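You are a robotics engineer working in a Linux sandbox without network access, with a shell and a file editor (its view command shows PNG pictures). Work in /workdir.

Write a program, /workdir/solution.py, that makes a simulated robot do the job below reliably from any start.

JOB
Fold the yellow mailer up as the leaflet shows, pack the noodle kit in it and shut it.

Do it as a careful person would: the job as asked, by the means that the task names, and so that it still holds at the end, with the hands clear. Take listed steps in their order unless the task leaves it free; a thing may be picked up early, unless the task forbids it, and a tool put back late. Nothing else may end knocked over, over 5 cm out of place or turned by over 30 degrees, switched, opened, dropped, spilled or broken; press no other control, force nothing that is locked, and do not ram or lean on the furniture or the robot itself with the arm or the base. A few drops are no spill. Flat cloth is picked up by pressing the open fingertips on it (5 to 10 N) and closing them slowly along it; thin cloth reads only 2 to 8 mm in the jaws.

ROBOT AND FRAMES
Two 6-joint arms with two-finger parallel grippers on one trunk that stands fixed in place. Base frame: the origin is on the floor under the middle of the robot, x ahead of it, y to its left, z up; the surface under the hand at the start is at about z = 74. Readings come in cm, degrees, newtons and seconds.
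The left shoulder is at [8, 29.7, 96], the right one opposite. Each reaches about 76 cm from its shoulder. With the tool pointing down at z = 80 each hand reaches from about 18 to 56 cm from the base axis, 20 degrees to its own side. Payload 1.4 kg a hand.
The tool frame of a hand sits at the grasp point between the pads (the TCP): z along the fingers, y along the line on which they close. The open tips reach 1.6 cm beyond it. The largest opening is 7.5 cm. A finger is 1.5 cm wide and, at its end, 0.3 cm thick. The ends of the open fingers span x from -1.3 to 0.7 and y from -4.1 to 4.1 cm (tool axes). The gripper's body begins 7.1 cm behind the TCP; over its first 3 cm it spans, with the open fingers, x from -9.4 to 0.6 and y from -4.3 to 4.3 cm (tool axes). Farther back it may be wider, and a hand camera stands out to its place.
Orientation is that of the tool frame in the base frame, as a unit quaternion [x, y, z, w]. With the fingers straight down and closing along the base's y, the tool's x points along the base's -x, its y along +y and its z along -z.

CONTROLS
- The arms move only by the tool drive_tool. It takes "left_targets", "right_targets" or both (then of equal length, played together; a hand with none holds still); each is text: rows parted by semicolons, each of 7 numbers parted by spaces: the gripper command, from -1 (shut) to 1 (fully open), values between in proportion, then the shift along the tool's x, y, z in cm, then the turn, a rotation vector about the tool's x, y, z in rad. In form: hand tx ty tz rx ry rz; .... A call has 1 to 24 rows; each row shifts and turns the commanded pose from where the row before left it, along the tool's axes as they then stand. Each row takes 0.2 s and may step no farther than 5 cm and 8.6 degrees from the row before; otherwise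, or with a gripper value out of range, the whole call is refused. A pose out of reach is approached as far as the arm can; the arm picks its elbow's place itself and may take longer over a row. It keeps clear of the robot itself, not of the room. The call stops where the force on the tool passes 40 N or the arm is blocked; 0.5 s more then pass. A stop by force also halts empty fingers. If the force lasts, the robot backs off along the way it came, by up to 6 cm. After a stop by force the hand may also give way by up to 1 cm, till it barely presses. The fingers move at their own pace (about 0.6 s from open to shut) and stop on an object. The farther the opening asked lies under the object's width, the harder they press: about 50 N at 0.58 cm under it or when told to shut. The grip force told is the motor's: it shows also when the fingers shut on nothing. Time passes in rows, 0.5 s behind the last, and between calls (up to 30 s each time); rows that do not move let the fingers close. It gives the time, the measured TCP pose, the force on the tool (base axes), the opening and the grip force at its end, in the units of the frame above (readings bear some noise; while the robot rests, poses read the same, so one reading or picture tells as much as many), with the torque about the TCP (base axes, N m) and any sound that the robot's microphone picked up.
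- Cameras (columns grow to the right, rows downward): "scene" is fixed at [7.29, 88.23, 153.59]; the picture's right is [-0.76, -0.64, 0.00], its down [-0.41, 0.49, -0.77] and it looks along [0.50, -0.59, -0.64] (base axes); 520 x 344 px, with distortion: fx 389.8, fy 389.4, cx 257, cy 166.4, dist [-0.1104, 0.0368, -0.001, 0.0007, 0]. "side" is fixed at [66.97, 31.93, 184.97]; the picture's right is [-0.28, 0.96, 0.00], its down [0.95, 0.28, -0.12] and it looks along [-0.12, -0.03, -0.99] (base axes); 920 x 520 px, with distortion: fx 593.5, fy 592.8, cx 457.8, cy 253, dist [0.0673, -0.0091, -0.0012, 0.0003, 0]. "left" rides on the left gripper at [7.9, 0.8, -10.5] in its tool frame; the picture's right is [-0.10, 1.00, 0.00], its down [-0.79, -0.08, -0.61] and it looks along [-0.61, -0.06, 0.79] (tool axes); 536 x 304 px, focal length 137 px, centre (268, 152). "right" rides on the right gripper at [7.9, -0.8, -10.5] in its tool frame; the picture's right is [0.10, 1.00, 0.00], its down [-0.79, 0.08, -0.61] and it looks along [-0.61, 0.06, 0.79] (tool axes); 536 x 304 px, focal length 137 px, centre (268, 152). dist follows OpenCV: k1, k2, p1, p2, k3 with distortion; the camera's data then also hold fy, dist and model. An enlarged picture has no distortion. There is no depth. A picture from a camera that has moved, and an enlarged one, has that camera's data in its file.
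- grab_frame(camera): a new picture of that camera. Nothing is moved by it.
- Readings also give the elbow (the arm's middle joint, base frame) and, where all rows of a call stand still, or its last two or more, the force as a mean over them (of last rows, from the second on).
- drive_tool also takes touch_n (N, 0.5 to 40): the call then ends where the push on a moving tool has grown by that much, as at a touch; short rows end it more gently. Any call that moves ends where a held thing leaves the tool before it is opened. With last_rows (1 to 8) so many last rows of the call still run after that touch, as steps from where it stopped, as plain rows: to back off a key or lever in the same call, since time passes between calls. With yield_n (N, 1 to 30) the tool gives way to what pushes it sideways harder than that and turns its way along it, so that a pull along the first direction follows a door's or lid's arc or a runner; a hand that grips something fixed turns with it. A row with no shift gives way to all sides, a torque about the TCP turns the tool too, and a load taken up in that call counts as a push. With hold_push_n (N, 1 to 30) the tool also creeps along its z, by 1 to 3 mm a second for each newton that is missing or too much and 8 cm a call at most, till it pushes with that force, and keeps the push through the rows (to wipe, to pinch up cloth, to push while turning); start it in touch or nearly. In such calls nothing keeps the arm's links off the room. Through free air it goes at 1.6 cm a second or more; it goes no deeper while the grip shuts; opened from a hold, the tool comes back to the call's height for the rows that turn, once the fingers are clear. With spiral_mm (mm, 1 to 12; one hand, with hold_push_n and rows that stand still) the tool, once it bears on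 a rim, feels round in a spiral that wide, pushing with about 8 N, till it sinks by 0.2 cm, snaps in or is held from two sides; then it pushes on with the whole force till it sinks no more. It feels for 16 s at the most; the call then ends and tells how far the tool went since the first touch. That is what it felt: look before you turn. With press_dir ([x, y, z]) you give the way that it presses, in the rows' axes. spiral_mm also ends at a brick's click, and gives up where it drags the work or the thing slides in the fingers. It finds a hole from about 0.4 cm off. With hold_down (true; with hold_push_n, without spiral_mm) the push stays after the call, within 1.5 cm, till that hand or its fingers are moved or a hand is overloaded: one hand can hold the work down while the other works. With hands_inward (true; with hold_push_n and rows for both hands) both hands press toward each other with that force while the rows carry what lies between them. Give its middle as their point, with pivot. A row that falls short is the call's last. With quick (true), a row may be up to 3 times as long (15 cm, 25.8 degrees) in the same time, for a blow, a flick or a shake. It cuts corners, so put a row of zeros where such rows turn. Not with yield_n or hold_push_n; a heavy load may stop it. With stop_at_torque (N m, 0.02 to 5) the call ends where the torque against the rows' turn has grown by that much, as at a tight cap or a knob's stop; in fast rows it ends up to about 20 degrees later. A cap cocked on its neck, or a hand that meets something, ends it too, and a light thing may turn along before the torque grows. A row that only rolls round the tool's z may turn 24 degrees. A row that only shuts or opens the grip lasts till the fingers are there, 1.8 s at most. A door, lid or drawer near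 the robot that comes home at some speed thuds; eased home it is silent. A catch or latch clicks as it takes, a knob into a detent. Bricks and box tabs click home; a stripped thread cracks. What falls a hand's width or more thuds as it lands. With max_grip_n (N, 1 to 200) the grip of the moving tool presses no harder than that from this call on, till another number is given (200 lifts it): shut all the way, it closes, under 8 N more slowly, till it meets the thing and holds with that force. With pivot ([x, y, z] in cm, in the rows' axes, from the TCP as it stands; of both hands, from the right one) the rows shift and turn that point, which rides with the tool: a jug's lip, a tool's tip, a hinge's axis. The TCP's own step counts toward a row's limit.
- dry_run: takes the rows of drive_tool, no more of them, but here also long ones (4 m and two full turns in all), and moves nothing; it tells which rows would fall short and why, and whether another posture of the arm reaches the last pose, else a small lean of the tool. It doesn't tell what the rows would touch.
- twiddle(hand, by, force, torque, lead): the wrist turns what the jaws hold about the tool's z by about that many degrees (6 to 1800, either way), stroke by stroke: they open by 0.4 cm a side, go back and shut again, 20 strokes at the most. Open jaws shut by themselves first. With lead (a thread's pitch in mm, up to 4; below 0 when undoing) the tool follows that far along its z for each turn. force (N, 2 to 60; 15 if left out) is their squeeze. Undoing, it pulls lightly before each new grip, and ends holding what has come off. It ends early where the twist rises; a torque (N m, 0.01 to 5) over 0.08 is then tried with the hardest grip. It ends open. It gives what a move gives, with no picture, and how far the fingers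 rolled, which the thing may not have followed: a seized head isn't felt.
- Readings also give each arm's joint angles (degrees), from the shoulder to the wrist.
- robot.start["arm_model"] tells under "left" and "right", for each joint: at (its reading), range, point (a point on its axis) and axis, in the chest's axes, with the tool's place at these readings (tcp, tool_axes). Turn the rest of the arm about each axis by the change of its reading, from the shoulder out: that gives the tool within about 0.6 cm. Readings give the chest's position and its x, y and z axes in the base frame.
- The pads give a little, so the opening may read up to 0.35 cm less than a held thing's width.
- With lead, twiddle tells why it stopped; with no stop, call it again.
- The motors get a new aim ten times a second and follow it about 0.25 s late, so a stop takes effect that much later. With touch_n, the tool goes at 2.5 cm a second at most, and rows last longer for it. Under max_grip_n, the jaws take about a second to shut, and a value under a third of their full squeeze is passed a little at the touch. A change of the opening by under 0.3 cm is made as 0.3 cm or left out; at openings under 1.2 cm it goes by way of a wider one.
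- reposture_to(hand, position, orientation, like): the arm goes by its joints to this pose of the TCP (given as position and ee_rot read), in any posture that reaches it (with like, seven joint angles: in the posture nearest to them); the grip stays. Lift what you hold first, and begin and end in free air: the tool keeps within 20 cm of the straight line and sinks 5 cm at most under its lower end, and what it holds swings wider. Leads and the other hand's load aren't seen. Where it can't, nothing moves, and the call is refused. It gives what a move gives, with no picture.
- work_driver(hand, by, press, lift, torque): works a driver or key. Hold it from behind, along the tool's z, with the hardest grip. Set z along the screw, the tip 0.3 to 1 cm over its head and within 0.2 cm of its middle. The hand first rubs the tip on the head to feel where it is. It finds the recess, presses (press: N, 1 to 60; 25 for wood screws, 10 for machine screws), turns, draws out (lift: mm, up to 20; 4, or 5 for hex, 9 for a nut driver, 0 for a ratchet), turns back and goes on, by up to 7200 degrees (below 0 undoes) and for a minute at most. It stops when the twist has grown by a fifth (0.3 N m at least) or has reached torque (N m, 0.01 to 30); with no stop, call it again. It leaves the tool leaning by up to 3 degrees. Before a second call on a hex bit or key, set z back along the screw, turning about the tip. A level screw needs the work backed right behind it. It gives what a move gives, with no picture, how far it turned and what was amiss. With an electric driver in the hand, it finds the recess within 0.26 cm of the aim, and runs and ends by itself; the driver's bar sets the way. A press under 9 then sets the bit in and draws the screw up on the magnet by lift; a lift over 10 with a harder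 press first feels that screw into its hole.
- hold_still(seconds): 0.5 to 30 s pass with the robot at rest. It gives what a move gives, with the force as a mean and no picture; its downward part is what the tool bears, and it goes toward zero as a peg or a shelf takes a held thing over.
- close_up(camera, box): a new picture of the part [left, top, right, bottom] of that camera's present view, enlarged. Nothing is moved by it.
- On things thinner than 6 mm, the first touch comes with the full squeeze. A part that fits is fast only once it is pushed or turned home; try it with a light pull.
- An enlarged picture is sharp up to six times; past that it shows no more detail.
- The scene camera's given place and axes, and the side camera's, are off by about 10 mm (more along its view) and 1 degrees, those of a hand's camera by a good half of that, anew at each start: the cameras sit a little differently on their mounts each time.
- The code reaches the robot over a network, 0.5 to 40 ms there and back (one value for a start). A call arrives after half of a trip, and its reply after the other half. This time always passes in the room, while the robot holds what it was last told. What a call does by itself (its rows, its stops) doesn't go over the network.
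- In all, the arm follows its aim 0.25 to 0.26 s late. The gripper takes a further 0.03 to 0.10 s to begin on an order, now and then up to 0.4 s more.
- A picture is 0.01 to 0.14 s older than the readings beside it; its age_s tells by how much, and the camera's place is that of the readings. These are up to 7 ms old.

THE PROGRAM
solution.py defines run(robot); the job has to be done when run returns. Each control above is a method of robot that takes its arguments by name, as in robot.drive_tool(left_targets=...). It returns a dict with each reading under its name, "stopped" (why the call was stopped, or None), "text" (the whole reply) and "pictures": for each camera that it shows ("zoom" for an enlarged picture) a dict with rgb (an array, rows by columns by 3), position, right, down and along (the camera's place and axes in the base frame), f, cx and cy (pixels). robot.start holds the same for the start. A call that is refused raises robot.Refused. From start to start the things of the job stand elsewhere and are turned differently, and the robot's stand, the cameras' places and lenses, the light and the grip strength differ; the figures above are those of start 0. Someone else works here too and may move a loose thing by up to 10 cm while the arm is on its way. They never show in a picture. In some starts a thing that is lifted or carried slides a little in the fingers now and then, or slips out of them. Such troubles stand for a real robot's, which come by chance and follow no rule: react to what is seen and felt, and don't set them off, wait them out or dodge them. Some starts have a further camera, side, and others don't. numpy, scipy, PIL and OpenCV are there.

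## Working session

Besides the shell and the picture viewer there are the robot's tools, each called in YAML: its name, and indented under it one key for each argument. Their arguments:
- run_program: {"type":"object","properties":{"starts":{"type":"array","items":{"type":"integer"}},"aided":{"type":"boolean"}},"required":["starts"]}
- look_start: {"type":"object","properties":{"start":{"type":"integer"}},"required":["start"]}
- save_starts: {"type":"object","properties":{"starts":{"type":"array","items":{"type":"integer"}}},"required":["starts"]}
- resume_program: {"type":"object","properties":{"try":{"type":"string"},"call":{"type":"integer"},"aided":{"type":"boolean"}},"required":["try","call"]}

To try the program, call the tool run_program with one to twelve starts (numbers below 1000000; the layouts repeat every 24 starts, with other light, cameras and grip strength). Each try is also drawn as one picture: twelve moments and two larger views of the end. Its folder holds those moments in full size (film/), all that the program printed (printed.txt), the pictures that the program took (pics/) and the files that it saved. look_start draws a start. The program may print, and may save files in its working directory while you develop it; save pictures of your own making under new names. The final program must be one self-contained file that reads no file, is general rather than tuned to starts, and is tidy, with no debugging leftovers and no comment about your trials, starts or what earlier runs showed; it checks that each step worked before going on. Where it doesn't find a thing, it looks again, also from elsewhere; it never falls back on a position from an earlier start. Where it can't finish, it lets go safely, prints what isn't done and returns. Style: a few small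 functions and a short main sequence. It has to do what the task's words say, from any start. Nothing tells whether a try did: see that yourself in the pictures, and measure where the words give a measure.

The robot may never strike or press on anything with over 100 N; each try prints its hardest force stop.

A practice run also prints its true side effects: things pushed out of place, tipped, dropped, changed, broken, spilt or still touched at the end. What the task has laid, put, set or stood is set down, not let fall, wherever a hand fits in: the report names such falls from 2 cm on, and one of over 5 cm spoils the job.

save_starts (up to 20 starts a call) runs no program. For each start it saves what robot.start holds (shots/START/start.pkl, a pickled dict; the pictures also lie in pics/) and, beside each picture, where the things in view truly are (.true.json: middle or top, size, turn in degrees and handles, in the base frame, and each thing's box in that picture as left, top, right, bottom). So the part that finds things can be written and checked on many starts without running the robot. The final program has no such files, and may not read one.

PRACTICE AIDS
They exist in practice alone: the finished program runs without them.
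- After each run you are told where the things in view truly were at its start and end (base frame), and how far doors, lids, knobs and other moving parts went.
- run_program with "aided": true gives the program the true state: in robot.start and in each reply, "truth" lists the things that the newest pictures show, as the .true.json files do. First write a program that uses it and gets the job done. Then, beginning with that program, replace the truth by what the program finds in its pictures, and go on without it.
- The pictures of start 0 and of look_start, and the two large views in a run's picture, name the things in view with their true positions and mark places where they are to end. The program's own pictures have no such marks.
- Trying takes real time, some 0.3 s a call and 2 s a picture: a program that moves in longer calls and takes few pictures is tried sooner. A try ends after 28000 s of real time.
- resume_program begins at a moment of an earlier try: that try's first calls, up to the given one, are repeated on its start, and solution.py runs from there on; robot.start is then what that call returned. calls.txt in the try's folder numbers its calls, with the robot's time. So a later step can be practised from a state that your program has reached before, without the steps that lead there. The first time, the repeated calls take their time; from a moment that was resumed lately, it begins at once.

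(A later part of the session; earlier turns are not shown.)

```bash
cd /workdir; sed -n 1,520p solution.py
```

```text
import re
from contextlib import contextmanager, suppress
from functools import partial
from itertools import cycle, islice, product

import cv2
import numpy as np
from scipy.optimize import least_squares, minimize
from scipy.spatial.transform import Rotation

HANDS = ('left', 'right')
UP = np.array([0., 0., 1.])
TABLE_Z = 74.


class Trouble(Exception):
    """A step that could not be done."""


def vec(*values):
    return np.array(values, float)


def unit(v):
    return v / np.linalg.norm(v)


def sin(degrees):
    return np.sin(np.radians(degrees))


def cos(degrees):
    return np.cos(np.radians(degrees))


def wrap(degrees):
    return (degrees + 180) % 360 - 180


def rotation(radians):
    return cv2.Rodrigues(np.asarray(radians, float))[0]


def turn(axis, degrees):
    return rotation(np.radians(degrees) * unit(np.asarray(axis, float)))


def turn_between(first, second):
    """The rotation vector from one orientation to another, in the axes of the first."""
    return Rotation.from_matrix(first.T @ second).as_rotvec()


def other(hand):
    return HANDS[hand == 'left']


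def tool_axes(camera_side, lean=(0, 0, 0)):
    """A tool that points down, then leans so that the wrist goes the way of lean, by its length in degrees."""
    x = unit(vec(camera_side[0], camera_side[1], 0))
    return rotation(np.radians(np.cross(UP, lean))) @ np.stack([x, np.cross(-UP, x), -UP], 1)


# ---- The arm: a pose is (place of the fingertips' end, orientation) ----

SHOULDER = {'left': vec(6, 30, 96), 'right': vec(6, -30, 96)}
UPPER_ARM, FOREARM, ELBOW_BEND, WRIST = 26.4, 25.23, np.radians(13.75), 7.39
WRIST_TO_TIP, TCP_TO_TIP = vec(4.38, 0, 18.25), vec(0, 0, 1.6)
WIDEST = 7.5
JOINT_LOW = np.radians([-140, -88, 33, -88, -88, -118])
JOINT_HIGH = np.radians([140, 118, 175, 88, 88, 118])
JOINT_STIFFNESS = vec(28000, 28000, 28000, 2200, 1800, 1000)


def forward(hand, q):
    """The pose at these joint angles, and how the fingertips move with each joint."""
    swing = rotation(q[0] * UP)
    shoulder = SHOULDER[hand] + 2 * swing[:, 0]
    elbow = shoulder + UPPER_ARM * swing @ vec(np.sin(q[1]), 0, np.cos(q[1]))
    fore = q[1] + q[2] - ELBOW_BEND
    pitch_joint = elbow + FOREARM * swing @ vec(np.sin(fore), 0, np.cos(fore))
    pitched = swing @ rotation([0, q[1:4].sum(), 0])
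    wrist = pitch_joint + WRIST * pitched[:, 2]
    axes = pitched @ rotation([q[4], 0, 0]) @ rotation([0, 0, q[5]])
    tip = wrist + axes @ WRIST_TO_TIP
    points = np.array([SHOULDER[hand], shoulder, elbow, pitch_joint, wrist, wrist])
    hinges = np.array([UP] + 3 * [swing[:, 1]] + [pitched[:, 0], axes[:, 2]])
    return (tip, axes), np.cross(hinges, tip - points)


def joints(hand, pose):
    """The joint angles of a pose; beyond the arm's length the elbow comes out below its range."""
    wrist = pose[0] - pose[1] @ WRIST_TO_TIP - SHOULDER[hand]
    swing = np.arctan2(wrist[1], wrist[0])
    axes = rotation(-swing * UP) @ pose[1]
    pitch = np.arctan2(axes[0, 2], axes[2, 2]) % (2 * np.pi)
    out = np.hypot(*wrist[:2]) - 2 - WRIST * np.sin(pitch)
    up = wrist[2] - WRIST * np.cos(pitch)
    bend = np.arccos(np.clip((out ** 2 + up ** 2 - UPPER_ARM ** 2 - FOREARM ** 2) / (2 * UPPER_ARM * FOREARM), -1, 1))
    lift = np.arctan2(out, up) - np.arctan2(FOREARM * np.sin(bend), UPPER_ARM + FOREARM * np.cos(bend))
    elbow = bend + ELBOW_BEND
    return vec(swing, lift, elbow, pitch - lift - elbow,
               np.arcsin(np.clip(-axes[1, 2], -1, 1)), np.arctan2(axes[1, 0], axes[1, 1]))


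REST_RATES = {hand: forward(hand, joints(hand, (SHOULDER[hand] + (24, 0, -6), tool_axes((-1, 0)))))[1] for hand in HANDS}


def slack(hand, pose):
    """Degrees by which the pose keeps off the nearest joint limit."""
    q = joints(hand, pose)
    return np.degrees(min((q - JOINT_LOW).min(), (JOINT_HIGH - q).min()))


def nearest_reach(hand, pose):
    """The pose itself or, where a joint would pass its limit, one that turns the tool as little as keeps the fingertips there."""
    if slack(hand, pose) > 3:
        return pose

    def misses(q):
        tip, axes = forward(hand, q)[0]
        return np.r_[tip - pose[0], 2 * turn_between(axes, pose[1])]

    start = np.clip(joints(hand, pose), JOINT_LOW + .06, JOINT_HIGH - .06)
    return forward(hand, least_squares(misses, start, bounds=(JOINT_LOW + .05, JOINT_HIGH - .05)).x)[0]


def corrected(hand, pose, errors):
    """Where a pose that the motors tell truly lies. The errors are six of the joints and a shift of the fingertips."""
    tip, axes = forward(hand, joints(hand, pose) + errors[:6])[0]
    return tip + errors[6:9] - errors[:6] @ REST_RATES[hand], axes


def for_motors(hand, pose, errors):
    """The pose to ask of the motors."""
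    tip = pose[0] - errors[6:9] + errors[:6] @ REST_RATES[hand]
    q = joints(hand, (tip, pose[1]))
    reached, axes = forward(hand, q - errors[:6])[0]
    return nearest_reach(hand, (reached + tip - forward(hand, q)[0][0], axes))


def loaded(hand, pose, force):
    """The aim with which the soft arm stands at a pose while it exerts a force there."""
    q = joints(hand, pose)
    return forward(hand, q + forward(hand, q)[1] @ force / JOINT_STIFFNESS)[0]


def lifted(pose, height):
    return pose[0] + height * UP, pose[1]


def backed(pose, depth):
    return pose[0] - depth * pose[1][:, 2], pose[1]


def swung(pose, point, axis, degrees):
    spin = turn(axis, degrees)
    return point + spin @ (pose[0] - point), spin @ pose[1]


def relative(pose, base):
    return (pose[0] - base[0]) @ base[1], base[1].T @ pose[1]


def combined(base, pose):
    return base[0] + base[1] @ pose[0], base[1] @ pose[1]


def blend(first, second, share):
    return (first[0] + share * (second[0] - first[0]),
            first[1] @ rotation(share * turn_between(first[1], second[1])))


def row_text(first, second):
    grip = np.clip(2 * second[2] / WIDEST - 1, -1, 1)
    shift = first[1].T @ (second[0] - second[1] @ TCP_TO_TIP - first[0]) + TCP_TO_TIP
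    return ' '.join('%.5f' % v for v in (grip, *shift, *turn_between(first[1], second[1])))


def in_rows(starts, paths, step):
    """Cuts the hands' paths into rows of (fingertips, orientation, opening), leg by leg together."""
    rows = {hand: [starts[hand]] for hand in paths}
    for leg in range(max(map(len, paths.values()))):
        ends = {hand: (rows[hand][-1], (*path[min(leg, len(path) - 1)], rows[hand][-1][2])) for hand, path in paths.items()}
        count = int(np.ceil(max(max(np.linalg.norm(b[0] - a[0]) / step, 1, abs(b[2] - a[2]) / step,
                                    np.linalg.norm(turn_between(a[1], b[1])) / .11) for a, b in ends.values())))
        for hand, (a, b) in ends.items():
            rows[hand] += [(*nearest_reach(hand, blend(a, b, share)), a[2] + share * (b[2] - a[2]))
                           for share in np.arange(1, count + 1) / count]
    return rows


class Arms:
    """Both arms, driven to true poses once their errors are known."""

    def __init__(self, robot):
        self.robot, self.reply, self.clicks = robot, robot.start, 0
        self.errors = {name: np.zeros(15) for name in (*HANDS, 'scene')}
        self.command = {hand: self.reading(hand) for hand in HANDS}
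        self.gap = {hand: WIDEST if self.width(hand) > 4 else 0. for hand in HANDS}

    def call(self, control, **arguments):
        try:
            reply = getattr(self.robot, control)(**arguments)
        except self.robot.Refused as refusal:
            raise Trouble(f'the robot refused: {refusal}') from refusal
        self.clicks += sum(line.count('click') for line in reply['text'].splitlines() if 'heard' in line)
        if 'left_position' in reply:
            self.reply = reply
            if reply['stopped']:
                self.command = {hand: self.reading(hand) for hand in HANDS}
        return reply

    def reading(self, hand):
        axes = Rotation.from_quat(self.reply[hand + '_ee_rot']).as_matrix()
        return self.reply[hand + '_position'] + axes @ TCP_TO_TIP, axes

    def pose(self, hand):
        return corrected(hand, self.reading(hand), self.errors[hand])

    def aim(self, hand):
        return corrected(hand, self.command[hand], self.errors[hand])

    def lag(self, hand):
        """How far the fingertips are kept from their aim."""
        return self.aim(hand)[0] - self.pose(hand)[0]

    def force(self, hand):
        return vec(*self.reply[hand + '_ft_force'])

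    def width(self, hand):
        return self.reply[hand + '_gripper_width']

    def wait(self, seconds):
        self.call('hold_still', seconds=seconds)

    def move(self, hand, poses, step=3., **options):
        self.move_both({hand: poses}, step, **options)

    def push(self, hand, poses, step, **options):
        """Moves from pose to pose against no more than card's spring."""
        for pose in poses:
            self.move(hand, [pose], step, **options)
            if np.linalg.norm(self.lag(hand)) > 2.2:
                raise Trouble('a hand got caught')

    def follow(self, hand, poses, step, **options):
        """Pushes so, but aims beyond each pose by as much as the soft arm trailed at the one before."""
        for pose in poses:
            self.push(hand, [(pose[0] + np.clip(self.lag(hand), -1.3, 1.3), *pose[1:])], step, **options)

    def lower(self, hand, pose):
        """Goes to a pose slowly. Tells whether it got there before it touched something."""
        with suppress(Trouble):
            self.move(hand, [pose], step=.5, touch_n=12)
            return True
        return False

    def move_both(self, paths, step=3., **options):
        """Drives each hand through its poses; a third entry of a pose is the jaws' opening."""
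        if any(pose[0][2] < TABLE_Z + 2 and slack(hand, pose) < -4 for hand, path in paths.items() for pose in path):
            raise Trouble('a place on the table is out of reach')
        self.drive({hand: [(*for_motors(hand, pose, self.errors[hand]), *pose[2:]) for pose in path]
                    for hand, path in paths.items()}, step, options)

    def drive(self, paths, step, options):
        """Plays the rows. They go on where card slides out of the jaws, but not where a load does."""
        rows = in_rows({hand: (*self.command[hand], self.gap[hand]) for hand in paths}, paths, step)
        total = min(map(len, rows.values())) - 1
        for first in range(0, total, 24):
            last = min(total, first + 24)
            targets = {hand + '_targets': ';'.join(row_text(*rows[hand][k:k + 2]) for k in range(first, last)) for hand in paths}
            wanted = {**self.command, **{hand: rows[hand][last][:2] for hand in paths}}
            laden = any(rows[hand][first][2] == 0 and 3 < self.width(hand) < 6.5 for hand in paths)
            reply = self.call('drive_tool', **targets, **options)
            self.gap.update({hand: rows[hand][last][2] for hand in paths})
            if reply['stopped']:
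                if laden or 'left the tool' not in reply['stopped']:
                    raise Trouble('a move was cut short: ' + reply['stopped'])
                row = re.search(r'row (\d+)', reply['stopped'])
                row = first + int(row[1]) if row else last
                return self.drive({hand: rows[hand][row:] if hand in paths else [wanted[hand]] for hand in HANDS}, step, options)
            self.command = wanted
            short = re.search(r'out of reach.*?row (\d+).*?short by ([\d.]+) cm', reply['text'])
            if short:
                for hand in paths:
                    self.command_afresh(hand)
                if float(short[2]) > 2:
                    raise Trouble('a place is out of reach')
                rest = {hand: rows[hand][first + int(short[1]) + 1:] for hand in paths}
                return self.drive(rest, step, options) if all(rest.values()) else None

    def command_afresh(self, hand):
        """Makes the command known again after a call that ended elsewhere than it was told."""
        self.command[hand] = self.reading(hand)
        with suppress(Trouble):
            self.call('reposture_to', hand=hand, position=list(self.reply[hand + '_position']),
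                      orientation=list(self.reply[hand + '_ee_rot']), like=list(self.reply[hand + '_joint angles']))

    def route(self, hand, pose, height):
        """Poses that lead up to a height, across by the joints, and down to a pose."""
        ends = [nearest_reach(hand, (vec(*tip[:2], max(tip[2], TABLE_Z + height)), axes)) for tip, axes in (self.aim(hand), pose[:2])]
        first, last = (joints(hand, end) for end in ends)
        across = [forward(hand, first + share * (last - first))[0] for share in np.linspace(0, 1, 7)]
        return [(vec(*tip[:2], max(tip[2], TABLE_Z + height)), axes) for tip, axes in across] + [pose]

    def travel(self, poses, height=10.):
        self.move_both({hand: self.route(hand, pose, height) for hand, pose in poses.items()}, step=4.)

    def feel_down(self, poses):
        """Lowers hands from about a centimetre above a surface until they touch it. Gives the poses of touch."""
        self.move_both({hand: [pose] for hand, pose in poses.items()}, step=1.5)
        free = {hand: self.force(hand) for hand in poses}
        touch = {}
        for depth in np.arange(.3, 3.1, .3):
            self.move_both({hand: [lifted(pose, -depth)] for hand, pose in poses.items() if hand not in touch})
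            for hand in set(poses) - set(touch):
                if (self.force(hand) - free[hand])[2] > 3.5:
                    touch[hand] = (vec(*poses[hand][0][:2], self.pose(hand)[0][2]), poses[hand][1])
            if len(touch) == len(poses):
                return touch
        raise Trouble('there was nothing to touch under the hand')


class Frame:
    """Where a thing lies on the table. The mailer's x runs along its base and its y toward the lid."""

    def __init__(self, x, y, yaw):
        self.place, self.yaw, self.axes = vec(x, y, TABLE_Z), yaw, turn(UP, yaw)
        self.x, self.y, self.pose = self.axes[:, 0], self.axes[:, 1], (self.place, self.axes)

    def at(self, x, y, z=0.):
        return self.place + self.axes @ vec(x, y, z)

    def local(self, point):
        return (point - self.place) @ self.axes

    def carry(self, faces):
        return [face @ self.axes.T + self.place for face in faces]

    def toward(self, goal, share):
        return Frame(*(self.place + share * (goal.place - self.place))[:2], self.yaw + share * wrap(goal.yaw - self.yaw))


# ---- What the things look like ----

def both_sides(outline):
    return outline + [(-x, y) for x, y in outline[::-1]]


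def both_ends(outline):
    return outline + [(x, -y) for x, y in outline[::-1]]


def blank_panels():
    """Each panel of the flat blank as (the panel that it hangs on, a point of its crease, its way out, its outline)."""
    panels = {
        'base': (None, (0, 6.6), (0, -1), both_sides([(10.59, -6.6), (10.59, 6.6)])),
        'front': ('base', (0, -6.6), (0, -1), both_sides([(.4, -11.85), (.9, -12.3), (1.05, -12.82), (10.34, -12.82), (10.34, -6.6)])),
        'back': ('base', (0, 6.6), (0, 1), both_sides([(10.34, 6.6), (10.34, 12.82)])),
        'lid': ('back', (0, 12.82), (0, 1), both_sides([(9.76, 12.82), (9.76, 25.77)])),
        'tuck': ('lid', (0, 25.77), (0, 1), both_sides([(9.3, 25.77), (9.3, 29.3), (8.7, 30.7), (7.3, 31.32)]))}
    ear = [(10.34, 6.84), (16.1, 6.84), (16.45, 7.17), (16.45, 11.1), (14.04, 12.39), (10.34, 12.68)]
    wing = [(9.76, 13), (10.4, 13.1), (11.4, 13.6), (12.88, 15), (14.04, 16.65), (15.06, 18.47), (15.06, 23.32), (9.76, 25.25)]
    for hand, side in SIDE.items():
        for name, parent, outline in [
                ('front ear', 'front', [(x, -y) for x, y in ear]), ('back ear', 'back', ear), ('wing', 'lid', wing),
                ('side', 'base', both_ends([(10.59, 6.7), (16.77, 6.7)])),
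                ('rim', hand + ' side', both_ends([(16.77, 6.42), (17.26, 6.42)])),
                ('liner', hand + ' rim', both_ends([(17.26, 6.42), (23.2, 6.1)]))]:
            outline = [(side * x, y) for x, y in outline]
            panels[f'{hand} {name}'] = parent, outline[0], (side, 0), outline
    return panels


def rim_points(corners):
    """Points about a centimetre apart round a polygon; its corners are among them."""
    return np.concatenate([np.linspace(a, b, int(np.linalg.norm(b - a)) + 1, endpoint=False)
                           for a, b in zip(corners, np.roll(corners, -1, 0))])


SIDE = {'left': -1, 'right': 1}
PANELS = blank_panels()
RIMS = {name: rim_points(np.array([(x, y, 0.) for x, y in panel[3]])) for name, panel in PANELS.items()}


def mailer_faces(folds):
    """The mailer's panels in its own frame, with the creases folded by the given degrees.
    While the back crease is only a little bent, the lid lies flat and the base stands off the table."""
    folds = {**folds, 'base': folds['back'] if 0 < folds.get('back', 0) < 25 else 0}
    placed = {None: (np.eye(3), .1 * UP)}
    for name, (parent, (x, y), (dx, dy), _) in PANELS.items():
        axes, shift = placed[parent]
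        folded = axes @ turn((dy, -dx, 0), folds.get(name, 0))
        placed[name] = folded, shift + (axes - folded) @ vec(x, y, 0)
    return [RIMS[name] @ placed[name][0].T + placed[name][1] for name in PANELS]


KIT_LENGTH, KIT_WIDTH, KIT_HEIGHT, KIT_STRIPE = 17., 5.6, 3.8, .25


def kit_faces():
    """The red of the kit's top and long sides and the pale stripe on its top, each running anticlockwise as seen from outside."""
    x, y, z = KIT_LENGTH / 2, KIT_WIDTH / 2, KIT_HEIGHT
    near, low = KIT_STRIPE * KIT_WIDTH - y, KIT_STRIPE * KIT_HEIGHT
    return [rim_points(np.array(corners)) for corners in (
        [(-x, near, z), (x, near, z), (x, y, z), (-x, y, z)],
        [(-x, -y, low), (x, -y, low), (x, -y, z), (-x, -y, z)], [(x, y, low), (-x, y, low), (-x, y, z), (x, y, z)],
        [(-x, -y, z), (x, -y, z), (x, near, z), (-x, near, z)])]


class View:
    """A picture with its camera."""

    def __init__(self, name, picture, reading, errors):
        self.name, self.picture, self.reading = name, picture, reading
        self.correct(errors)
        self.rgb = cv2.GaussianBlur(picture['rgb'].astype(np.float32), (0, 0), .7)
        red, green, blue = np.moveaxis(self.rgb + 2, 2, 0)
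        self.yellow = (green > 1.7 * blue) & (red < 1.8 * green) & (green > 25)
        printed = ((red > 1.6 * green) & (green < 1.7 * blue) & (red > 35)).astype(np.uint8)
        printed = cv2.morphologyEx(printed, cv2.MORPH_CLOSE, np.ones((3, 3)))
        self.red = np.zeros(printed.shape, np.uint8)
        for patch in cv2.findContours(printed, cv2.RETR_EXTERNAL, cv2.CHAIN_APPROX_SIMPLE)[0]:
            cv2.fillConvexPoly(self.red, cv2.convexHull(patch), 1)
        self.red = self.red > 0
        light, slope = blue / np.percentile(blue, 85), np.hypot(*np.gradient(np.log(red + green + 16)))
        self.plain = (light > .3) | self.yellow | self.red
        pale = np.clip(2.5 * light - .8, 0, 1) * ~(self.yellow | self.red)
        lettered = cv2.blur(pale * np.clip(slope / .04, 0, 1), (3, 3))
        proof = {'yellow': 1.6 * self.yellow - .6 * self.plain, 'red': self.red - .6 * (pale + self.yellow), 'stripe': 2 * lettered - .5}
        self.proof = {colour: image.astype(np.float32) for colour, image in proof.items()}
        inner = cv2.erode(self.yellow.astype(np.uint8), np.ones((3, 3))) > 0
        grain = np.median(slope[inner]) if inner.any() else 1
        self.relief = inner * (np.clip((slope - grain) / (grain + .025), 0, 1) - .25)

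    def correct(self, errors):
        """Puts the camera where it truly is; the last six errors are those of its mount."""
        place, axes = vec(*self.picture['position']), np.stack([self.picture[key] for key in ('right', 'down', 'along')], 1)
        if self.name in HANDS:
            tip, tool = corrected(self.name, self.reading, errors)
            spin = tool @ self.reading[1].T
            place, axes = tip + spin @ (place - self.reading[0]), spin @ axes
        self.place, self.axes = place + axes @ errors[9:12], axes @ rotation(errors[12:])

    def pixels(self, points):
        picture = self.picture
        local = (points - self.place) @ self.axes
        x, y = np.moveaxis(np.clip(local[..., :2] / np.maximum(local[..., 2:], .5), -9, 9), -1, 0)
        k1, k2, p1, p2, _ = picture.get('dist', np.zeros(5))
        square = np.minimum(x * x + y * y, 2)
        scale = 1 + k1 * square + k2 * square ** 2
        x, y = x * scale + 2 * p1 * x * y + p2 * (square + 2 * x * x), y * scale + 2 * p2 * x * y + p1 * (square + 2 * y * y)
        return np.stack([picture['cx'] - .5 + picture['f'] * x, picture['cy'] - .5 + picture.get('fy', picture['f']) * y], -1)

    def sample(self, image, pixels):
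        """An image's values at pixels given as a table; 0 outside the picture."""
        return cv2.remap(image.astype(np.float32), pixels.astype(np.float32), None, cv2.INTER_LINEAR)

    def drawn(self, faces, colour):
        """The pixels that the faces cover; the kit's show from outside only."""
        mask = np.zeros(self.yellow.shape, np.uint8)
        for face in faces:
            corners = np.round(16 * self.pixels(face)).astype(np.int32)
            if colour == 'yellow' or cv2.contourArea(corners, oriented=True) < 0:
                cv2.fillPoly(mask, [corners], 1, shift=4)
        return mask

    def inner_edges(self, faces):
        """How well the rims of the faces that are in sight fall on changes of shade within the yellow."""
        rims = np.zeros(self.yellow.shape, np.uint8)
        for face in sorted(faces, key=lambda face: -np.linalg.norm(face.mean(0) - self.place)):
            corners = [np.round(16 * self.pixels(face)).astype(np.int32)]
            cv2.fillPoly(rims, corners, 0, shift=4)
            cv2.polylines(rims, corners, True, 1, 2, shift=4)
        return self.relief[rims > 0].sum()

    def outline(self, faces, colour, reach):
        """Looks for the colour's edge across the faces' silhouette. Gives the numbers of the points that have one,
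        their normals and where it lies, and how many points should have one."""
        rims = [self.pixels(face) for face in faces]
        points = np.concatenate(rims)
        along = np.concatenate([np.roll(rim, -1, 0) - np.roll(rim, 1, 0) for rim in rims])
        normals = along[:, ::-1] * (1, -1) / (np.linalg.norm(along, axis=1, keepdims=True) + 1e-9)
        across = lambda offsets: points[:, None] + normals[:, None] * offsets[:, None]
        covered = self.sample(self.drawn(faces, colour), across(vec(-3.5, -2, 2, 3.5))).reshape(-1, 2, 2).mean(2)
        normals *= np.sign(covered[:, :1] - covered[:, 1:])
        silhouette = np.abs(covered[:, 0] - covered[:, 1]) > .9
        offsets = np.arange(-reach - 2, reach + 2.1, .5)
        tint = self.rgb @ {'yellow': vec(0, 1, -1), 'red': vec(1, -1.3, 0)}[colour]
        proof, tint = (self.sample(image, across(offsets)) for image in (self.proof[colour], tint))
        drop = np.clip(tint[:, 3:-5] - tint[:, 5:-3], 0, None) * (proof[:, :-8] > .4) * (proof[:, 8:] < -.3)
        offsets = offsets[4:-4]
        peak = offsets[np.argmax(drop / (1 + (offsets / reach) ** 2), 1)]
        weight = drop ** 2 * (np.abs(offsets - peak[:, None]) < 1.6)
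        found = np.flatnonzero(silhouette & (weight.sum(1) > 0))
        shift = weight[found] @ offsets / weight[found].sum(1)
        in_sight = self.sample(self.plain, across(np.arange(-3., 4))).min(1) > .5
        return found, normals[found], points[found] + shift[:, None] * normals[found], (silhouette & in_sight).sum()


def fit(views, colour, arrange, guess, spread, reaches=(14, 9, 5, 3, 3)):
    """Finds the values with which the silhouettes of the faces that arrange gives lie on the colour's edges.
    Gives the values and the share of the silhouettes that agrees."""
    guess = values = vec(*guess)
    for reach in reaches:
        faces = arrange(values)
        edges = [view.outline(faces, colour, reach) for view in views]

        def misses(trial):
            points = np.concatenate(arrange(trial))
            return np.concatenate([((view.pixels(points[found]) - spots) * normals).sum(1)
                                   for view, (found, normals, spots, _) in zip(views, edges)])

        def costs(trial):
            miss, scale = misses(trial), reach / 4
            return np.r_[np.sign(miss) * scale * np.sqrt(np.log1p((miss / scale) ** 2)), (trial - guess) / spread]

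        values = least_squares(costs, values, x_scale=spread, max_nfev=6).x
    return values, (np.abs(misses(values)) < 1.8).sum() / max(30, sum(edge[3] for edge in edges))
```

View /workdir/runs/162_start110/film.png

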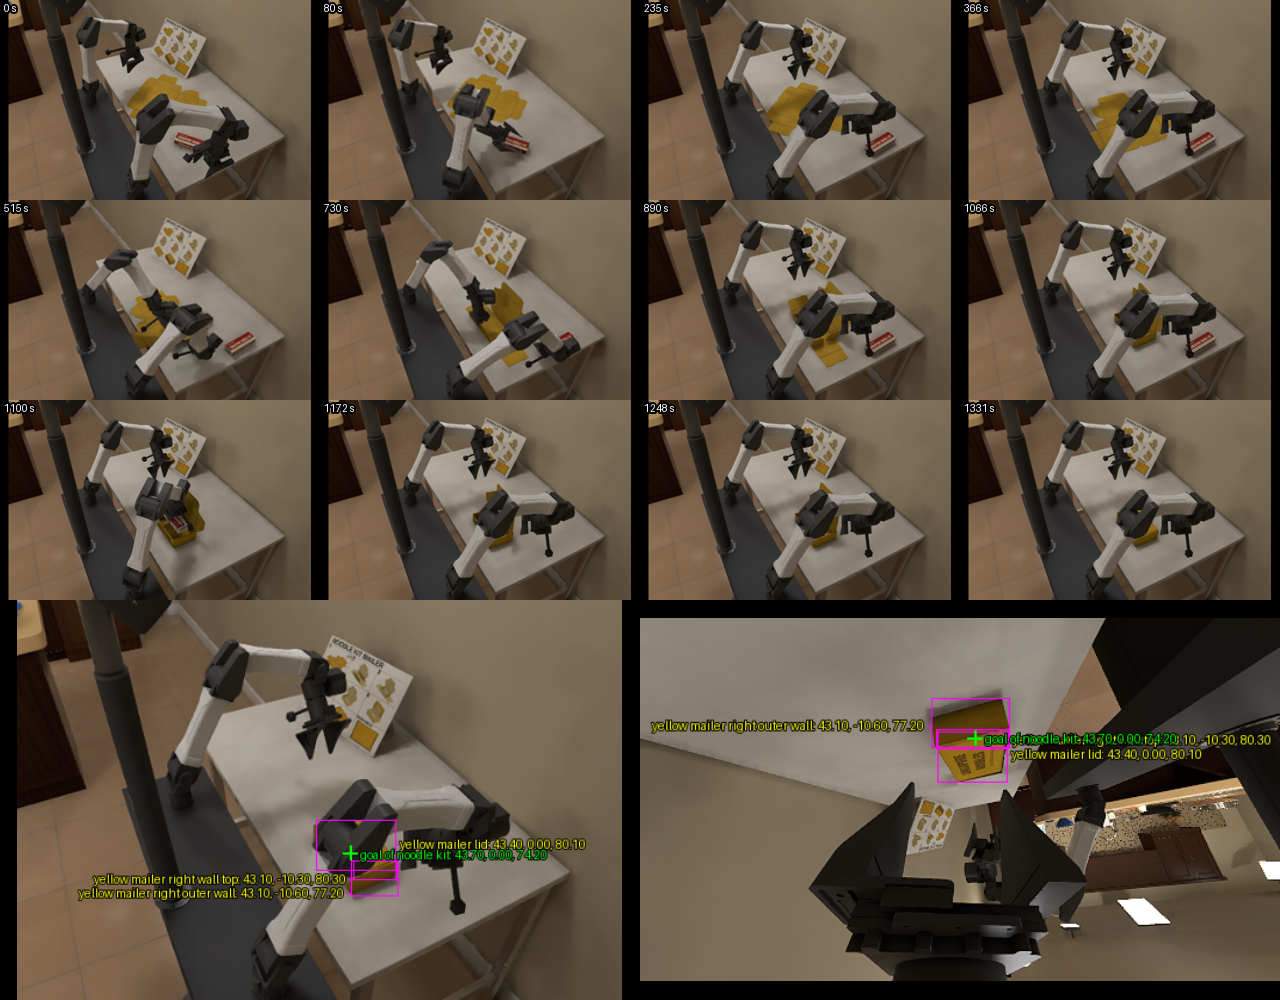

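```bash
cd /workdir; sed -n 520,900p solution.py
```

```text
def search(views, colour, faces, xs, ys, yaws):
    """The best of a grid of frames for the faces, by how much of them falls on their colour."""
    points = np.concatenate([face.mean(0) + share * (face[start::2 * len(faces) // 4 + 1] - face.mean(0)) for face in faces
                             for start, share in ((0, .9), (4, .5))])
    places = np.array([(x, y, TABLE_Z) for x in xs for y in ys])
    scores = [sum(view.sample(view.proof[colour], view.pixels(places[:, None] + points @ turn(UP, yaw).T)).mean(1)
                  for view in views) for yaw in yaws]
    yaw, place = np.unravel_index(np.argmax(scores), np.shape(scores))
    return Frame(*places[place, :2], yaws[yaw])


def cover(views, colour, faces):
    """Grows with each pixel of their colour that the faces cover and falls with each of another."""
    return sum(cv2.sumElems(view.proof[colour] * view.drawn(faces, colour))[0] for view in views)


def climb(score, guess, steps):
    """The values near a guess that score best."""
    values = vec(*guess)
    for size in (1, .5, .2):
        simplex = np.vstack([values, values + size * np.diag(steps)])
        values = minimize(lambda v: -score(v), values, method='Nelder-Mead', options=dict(initial_simplex=simplex, xatol=.03, fatol=3)).x
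    return values


ARM_SPREAD = np.r_[np.radians([1, 1, 1, 4, 2, 2]), .3, .3, .3, .8, .5, .9, np.radians([.5, .5, .5])]
SCENE_SPREAD = np.r_[1, 1, 2, np.radians([1, 1, 1])]


def fit_errors(views, frame):
    """Finds the errors of both arms and their cameras and of the scene camera from views of the flat blank.
    Gives them, the blank's frame and the share of its silhouettes that agrees."""
    flat = mailer_faces({})

    def errors(values):
        return {'left': values[3:18], 'right': values[18:33], 'scene': np.r_[np.zeros(9), values[33:]]}

    def arrange(values):
        for view in views:
            view.correct(errors(values)[view.name])
        return Frame(*values[:3]).carry(flat)

    spread = np.r_[9, 9, 20, ARM_SPREAD, ARM_SPREAD, SCENE_SPREAD] / 6
    values, share = fit(views, 'yellow', arrange, np.r_[frame.place[:2], frame.yaw, np.zeros(36)], spread, (25, 18, 12, 8, 5, 4))
    return errors(values), Frame(*values[:3]), share


# ---- Looking ----

OVER_LID = 27.
SWINGS = 0, 30, 15


def toward_shoulder(hand, point):
    return unit((SHOULDER[hand] - point) * (1, 1, 0))


def leaning(hand, poses_at, least=0):
    """The poses at the least lean of the tool with which the hand reaches all of them, or comes nearest to it."""
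    return poses_at(max(range(least, 61, 5), key=lambda lean: min(16, *(slack(hand, pose) for pose in poses_at(lean)))))


def take_view(arms, camera):
    picture = arms.call('grab_frame', camera=camera)['pictures'][camera]
    return View(camera, picture, arms.reading(camera) if camera in HANDS else None, arms.errors[camera])


def stand_by(arms, hands=HANDS, swing=0):
    """Takes hands aside, to where their cameras look in on the work."""
    def pose(side):
        out = vec(-sin(swing), -side * cos(swing), 0)
        return vec(45, 0, TABLE_Z + 19) + 23 * out, tool_axes(turn(UP, -20 * side) @ out, 40 * out), WIDEST

    poses = {hand: pose(SIDE[hand]) for hand in hands if np.linalg.norm(arms.aim(hand)[0] - pose(SIDE[hand])[0]) > .5}
    if poses:
        arms.travel(poses, OVER_LID)
    for hand in poses:
        if np.linalg.norm(arms.lag(hand)) > .6:
            arms.command_afresh(hand)


def survey_poses(hand, target, count=12):
    """Poses from which a hand's camera sees a place, as unlike in their joints as can be."""
    dice, side, poses = np.random.default_rng(0), -SIDE[hand], []
    for x, y, z, roll, lean, way in dice.uniform((30, -10, 10, 0, 0, 0), (47, 24, 16, 360, 62, 360), (4000, 6)):
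        tip, axes = vec(x, side * y, TABLE_Z + z), tool_axes((cos(roll), sin(roll)), lean * vec(cos(way), sin(way), 0))
        camera, gaze, wrist = tip + axes @ (7.9, 0, -12.1), axes @ (-.61, 0, .79), tip - axes @ WRIST_TO_TIP
        if (camera[2] > TABLE_Z + 14 and gaze[2] < -.35 and gaze @ unit(target - camera) > .6 and wrist[0] > 24
                and side * wrist[1] > -8 and slack(hand, (tip, axes)) > 8):
            poses.append((tip, axes))
    angles, chosen = np.array([joints(hand, pose) for pose in poses]), [0]
    while len(chosen) < count:
        chosen.append(np.linalg.norm(angles[:, None] - angles[chosen], axis=2).min(1).argmax())
    return [poses[k] for k in sorted(chosen, key=lambda k: angles[k, 5])]


def search_mailer(views, folds):
    return search(views, 'yellow', mailer_faces(folds), np.arange(26, 67, 2.5), np.arange(-25, 51, 2.5), range(0, 360, 10))


def calibrate(arms):
    """Looks at the flat blank from many poses, which tells the errors of the arms and cameras. Gives the blank's frame."""
    for swing in SWINGS:
        stand_by(arms, swing=swing)
        views = [take_view(arms, camera) for camera in ('scene', *HANDS)]
        frame = search_mailer(views, {})
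        for hand in HANDS:
            arms.travel({other(hand): (vec(25, 42 * SIDE[hand], TABLE_Z + 18), tool_axes((-1, 0)))}, 14)
            for pose in survey_poses(hand, frame.at(0, 6)):
                arms.travel({hand: pose}, 13)
                views.append(take_view(arms, hand))
        errors, frame, share = fit_errors(views, search_mailer(views, {}))
        if share > .75:
            arms.errors = errors
            return frame
    raise Trouble('the flat mailer was not found')


class Mailer:
    """Where the mailer lies and how far its creases are folded."""

    def __init__(self, arms, frame):
        self.arms, self.frame, self.folds = arms, frame, {}

    def look(self, expected=None, hands=HANDS):
        """Finds the mailer anew; expected tells of the creases that have been worked on since the last look."""
        for swing in SWINGS:
            stand_by(self.arms, hands, swing)
            views = [take_view(self.arms, camera) for camera in ('scene', *hands)]
            if (self.match(views, self.frame, expected or {})
                    or self.match(views, search_mailer(views, {**self.folds, **(expected or {})}), expected or {})):
                return self.frame
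        raise Trouble('the mailer is not to be made out')

    def match(self, views, frame, expected):
        """Fits the mailer to the views from a guess. Less of it need be seen to tell that it lies as before."""
        folds = {**self.folds, **expected}

        def faces(place, changes):
            return Frame(*place).carry(mailer_faces({**folds, **changes}))

        def likeness(name, angle):
            shape = faces(place, {name: angle})
            return (cover(views, 'yellow', shape) + 2 * sum(view.inner_edges(shape) for view in views)
                    - (1 if 'wing' in name else 5) * min(30, abs(angle - expected[name])))

        place = *frame.place[:2], frame.yaw
        for _ in range(2):
            for name in expected:
                folds[name] = max(range(-30, 116, 5), key=lambda angle: likeness(name, angle))
            place = climb(lambda trial: cover(views, 'yellow', faces(trial, {})), place, (1.5, 1.5, 6))
        values, share = fit(views, 'yellow', lambda v: Frame(*v[:3]).carry(mailer_faces(dict(zip(folds, v[3:])))),
                            (*place, *folds.values()), (1, 1, 3) + (2,) * len(folds), (7, 4, 3))
        unmoved = np.linalg.norm(values[:2] - self.frame.place[:2]) < 1 and abs(wrap(values[2] - self.frame.yaw)) < 3
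        agrees = share > (.55 if unmoved and not expected else .7)
        if agrees:
            self.frame, self.folds = Frame(*values[:3]), dict(zip(folds, values[3:]))
        return agrees


def match_kit(views, guess, steps, least=.35):
    """The kit's pose, if the views show the least share of its red top near a guess.
    The guess is shifted, pitched and turned by about the given steps."""
    def pose(values):
        return combined(guess, (values[:3], rotation(np.radians((0, *values[3:])))))

    def faces(values, half):
        place, axes = combined(pose(values), (np.zeros(3), turn(UP, half)))
        return [face @ axes.T + place for face in kit_faces()]

    def likeness(values, half):
        *red, stripe = faces(values, half)
        return cover(views, 'red', red) + cover(views, 'stripe', [stripe])

    fits = [(climb(partial(likeness, half=half), np.zeros(5), steps), half) for half in (0, 180)]
    values, half = max(fits, key=lambda found: likeness(*found))
    top = faces(values, half)[:1]
    area = sum((view.drawn(top, 'red') & view.plain).sum() for view in views)
    return pose(values) if cover(views, 'red', top) > 100 + least * area else None


def look_at_kit(arms, spot):
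    """Looks at a place from two sides with the right hand."""
    views = []
    for swing, height in (40, OVER_LID), (-40, 12):
        side = turn(UP, swing) @ toward_shoulder('right', spot)
        poses_at = lambda lean: [backed((spot + 2 * UP, tool_axes(side, 12 * side + lean * toward_shoulder('right', spot))), 16)]
        arms.travel({'right': leaning('right', poses_at)[0]}, height)
        views.append(take_view(arms, 'right'))
    return views


def is_propped(kit):
    """Whether the kit lies as it would on a wall of the tray."""
    height, rise = kit[0][2] - TABLE_Z, KIT_LENGTH / 2 * abs(kit[1][2, 0])
    return height - rise > -1.5 and 5.2 < height + rise < 15


def spot_kit(views, middle, span):
    """The kit's pose, if the views show it within a span of a place, propped up or lying flat."""
    def found(pitch, steps):
        rest = vec(0, KIT_STRIPE * KIT_WIDTH / 2, KIT_LENGTH / 2 * sin(pitch)), turn((0, 1, 0), pitch)
        top = kit_faces()[0] @ rest[1].T + rest[0][2] * UP
        near = search(views, 'red', [top], *(at + np.arange(-span, span, 1.5) for at in middle[:2]), range(0, 360 if pitch else 180, 12))
        return match_kit(views, combined(near.pose, rest), steps)

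    kit = found(30, (2, 2, 1, 8, 10))
    return kit if kit and is_propped(kit) else found(0, (2, 2, 0, 0, 10))


def find_kit(arms, spot):
    """Finds the kit from close by: near the place where it should be, or else anywhere on the table."""
    for place in (spot, vec(45, -25, TABLE_Z), vec(65, -22, TABLE_Z), vec(38, -5, TABLE_Z)):
        views = look_at_kit(arms, place)
        kit = spot_kit(views, place, 15) or spot_kit(views + [take_view(arms, 'scene'), take_view(arms, 'left')], (52, -10), 33)
        for _ in range(3):
            if kit is None:
                break
            if np.linalg.norm((kit[0] - place)[:2]) < 6:
                return kit
            place = kit[0]
            kit = spot_kit(look_at_kit(arms, place), place, 15)
    raise Trouble('the noodle kit was not found')


# ---- Holding and moving ----

FLAT_HOME, HOME, KIT_REST = Frame(41, 1, 2), Frame(42, 0, -90), Frame(67, -25, 185)


def let_go(arms, hands=HANDS):
    """Opens the jaws on whatever they hold and draws back the hands that are down."""
    for hand in hands:
        pose = arms.pose(hand)
        if np.linalg.norm(pose[0][:2] - HOME.place[:2]) < 22 or pose[0][2] < TABLE_Z + 10:
            with suppress(Trouble):
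                arms.move(hand, [(*pose, min(WIDEST, 2 * arms.width(hand) + 2)), pose, pose, pose, lifted(backed(pose, 7), 3)], step=2)


@contextmanager
def drawing_back(arms, hand):
    """In trouble this hand goes first, while the other still holds the mailer."""
    try:
        yield
    except Trouble:
        let_go(arms, [hand])
        raise


@contextmanager
def holding_down(arms, hand, pose, force, height, aside=(0, 0, 0)):
    """The shut fingertips press on a place meanwhile. They come down and leave a little aside of it."""
    arms.gap[hand] = 0
    arms.travel({hand: (pose[0] + aside + 2 * UP, pose[1])}, height)
    touch = arms.feel_down({hand: lifted(pose, 1)})[hand]
    arms.move(hand, [loaded(hand, touch, -force * UP)], step=1)
    with drawing_back(arms, other(hand)):
        yield
    arms.move(hand, [lifted(touch, .5), lifted(touch, 6), (touch[0] + aside + 10 * UP, touch[1])])


def shut_on_card(arms, hand, poses):
    arms.move(hand, [*poses, (*poses[-1], 0), poses[-1], poses[-1]], max_grip_n=25)
    if not .04 < arms.width(hand) < .5:
        raise Trouble('the jaws did not get the card')


def pinch(arms, hand, poses, depth, height, gap):
    """Comes down over an upright panel and shuts the jaws on it at the last of the poses."""
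    arms.gap[hand] = gap
    arms.travel({hand: backed(poses[0], depth)}, height)
    shut_on_card(arms, hand, poses)


def release(arms, hand, pose):
    arms.move(hand, [pose, (*lifted(pose, .2), 3), lifted(pose, .2), lifted(pose, 8)], step=2)


@contextmanager
def holding_wall(mailer, hand, lean=0):
    """Pinches the front wall, slides the mailer to where both hands reach all of it, and bears down meanwhile."""
    def grip(f):
        out = SIDE[hand] * f.x
        return f.at(5 * SIDE[hand], -6.6 + 3 * sin(lean), 3), tool_axes(out, 18 * out + lean * f.y)

    arms, start = mailer.arms, mailer.frame
    entry = grip(start)[0] - .6 * start.y, grip(start)[1]
    pinch(arms, hand, [entry, grip(start)], 6, OVER_LID if start.local(arms.aim(hand)[0])[1] > 0 else 12, 4.6)
    legs = 2 + int(abs(wrap(start.yaw - HOME.yaw)) / 15)
    arms.move(hand, [lifted(grip(start.toward(HOME, share)), .15) for share in np.linspace(0, 1, legs)], step=1.5)
    arms.move(hand, [loaded(hand, grip(HOME), -12 * UP)], step=1)
    mailer.frame = HOME
    with drawing_back(arms, other(hand)):
        yield mailer.look(hands=[other(hand)])
    release(arms, hand, grip(HOME))


def bring_home(mailer):
    """Slides the tray back if it has strayed. Gives its frame."""
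    f = mailer.frame
    if np.linalg.norm(f.place - HOME.place) > 3.5 or abs(wrap(f.yaw - HOME.yaw)) > 10:
        with holding_wall(mailer, 'left' if f.place[1] > 0 else 'right'):
            pass
        mailer.look()
    return mailer.frame


def drag_blank(arms, start, goal):
    """Draws the flat blank over the table by a fingertip of each hand."""
    middle, way = start.toward(goal, .5), [start.toward(goal, share) for share in np.linspace(0, 1, 7)]

    def path(hand, height):
        spot = middle.local(middle.place + (0, -10 * SIDE[hand], height))
        return leaning(hand, lambda lean: [(f.at(*spot), tool_axes(turn(UP, f.yaw - middle.yaw) @ toward_shoulder(hand, middle.at(*spot)),
                                                                   lean * toward_shoulder(hand, f.at(*spot)))) for f in way], 10)

    arms.gap.update(left=0, right=0)
    arms.travel({hand: lifted(path(hand, 0)[0], 2) for hand in HANDS}, 8)
    touch = arms.feel_down({hand: lifted(path(hand, 0)[0], 1) for hand in HANDS})
    paths = {hand: path(hand, touch[hand][0][2] - TABLE_Z) for hand in HANDS}
    arms.move_both({hand: [loaded(hand, pose, -7 * UP) for pose in paths[hand]] for hand in HANDS}, step=1.5)
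    with suppress(Trouble):
        for _ in range(3):
            short = {hand: (paths[hand][-1][0] - arms.pose(hand)[0]) * (1, 1, 0) for hand in HANDS}
            arms.move_both({hand: [(arms.aim(hand)[0] + short[hand], arms.aim(hand)[1])] for hand in HANDS}, step=1)
    arms.move_both({hand: [arms.pose(hand), lifted(arms.pose(hand), 5)] for hand in HANDS}, step=1.5)


def place_blank(mailer):
    """Brings the blank before the robot with its lid to the left, on a track that keeps the lid clear of all else."""
    def track(yaw):
        return Frame(*FLAT_HOME.place[:2] + (np.interp(yaw, (30, 60), (0, 8)), .5 * max(0, -100 - yaw)), yaw)

    for _ in range(12):
        f = mailer.look()
        yaw = wrap(f.yaw)
        off, askew = np.linalg.norm(track(yaw).place - f.place), yaw - FLAT_HOME.yaw
        if off < 2 and abs(askew) < 6:
            return
        goal = track(yaw if off > 8 else yaw - np.clip(askew + 3 * np.sign(askew), -45, 45))
        drag_blank(mailer.arms, f, f.toward(goal, min(1, 20 / max(1, off))))
    raise Trouble('the blank would not slide into place')


# ---- Folding the tray ----

class Crease:
    """A crease on the table and the way that its panel swings."""

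    def __init__(self, place, inward):
        self.place, self.inward = place, inward
        self.along = np.cross(UP, inward)
        self.along *= -np.sign(self.along[0])

    def at(self, radius, angle):
        return self.place + radius * (sin(angle) * UP - cos(angle) * self.inward)

    def angle(self, point):
        return np.degrees(np.arctan2((point - self.place)[2], (self.place - point) @ self.inward))

    def axes(self, lean, tilt=15):
        """A tool whose jaws close across the crease and that leans outward and a little toward the robot."""
        return tool_axes(self.along, -lean * self.inward) @ turn((0, 1, 0), -tilt)


WALL, BASE, LID = 6.2, 13.2, 24.7
PRIES = cycle([(45, 3, 2.5, 0), (45, 3, 3, .3), (60, 8, 2.8, .15), (75, 5, 2.8, .45)])


def pry(arms, hand, crease, width):
    """Takes the flat blank up about a crease: the fingertips push against its edge and carry it up.
    Where they lose the edge, they try with another twist, lean and push."""
    for twist, lean, push, press in islice(PRIES, 4):
        axes = tool_axes(crease.along * cos(twist) + crease.inward * sin(twist), 9 * crease.along + lean * crease.inward)
        arms.gap[hand] = 0
        arms.travel({hand: (crease.at(width + 1.8, 0) + 2 * UP, axes)}, 4)
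        table = arms.feel_down({hand: (crease.at(width + 1.8, 0) + UP, axes)})[hand][0][2] - TABLE_Z - press
        edge = lambda angle, inside: (crease.at(width, angle) + inside * crease.inward + table * UP, axes)
        arms.move(hand, [edge(-1.2, -1.8), edge(-1.2, push)], step=.7)
```

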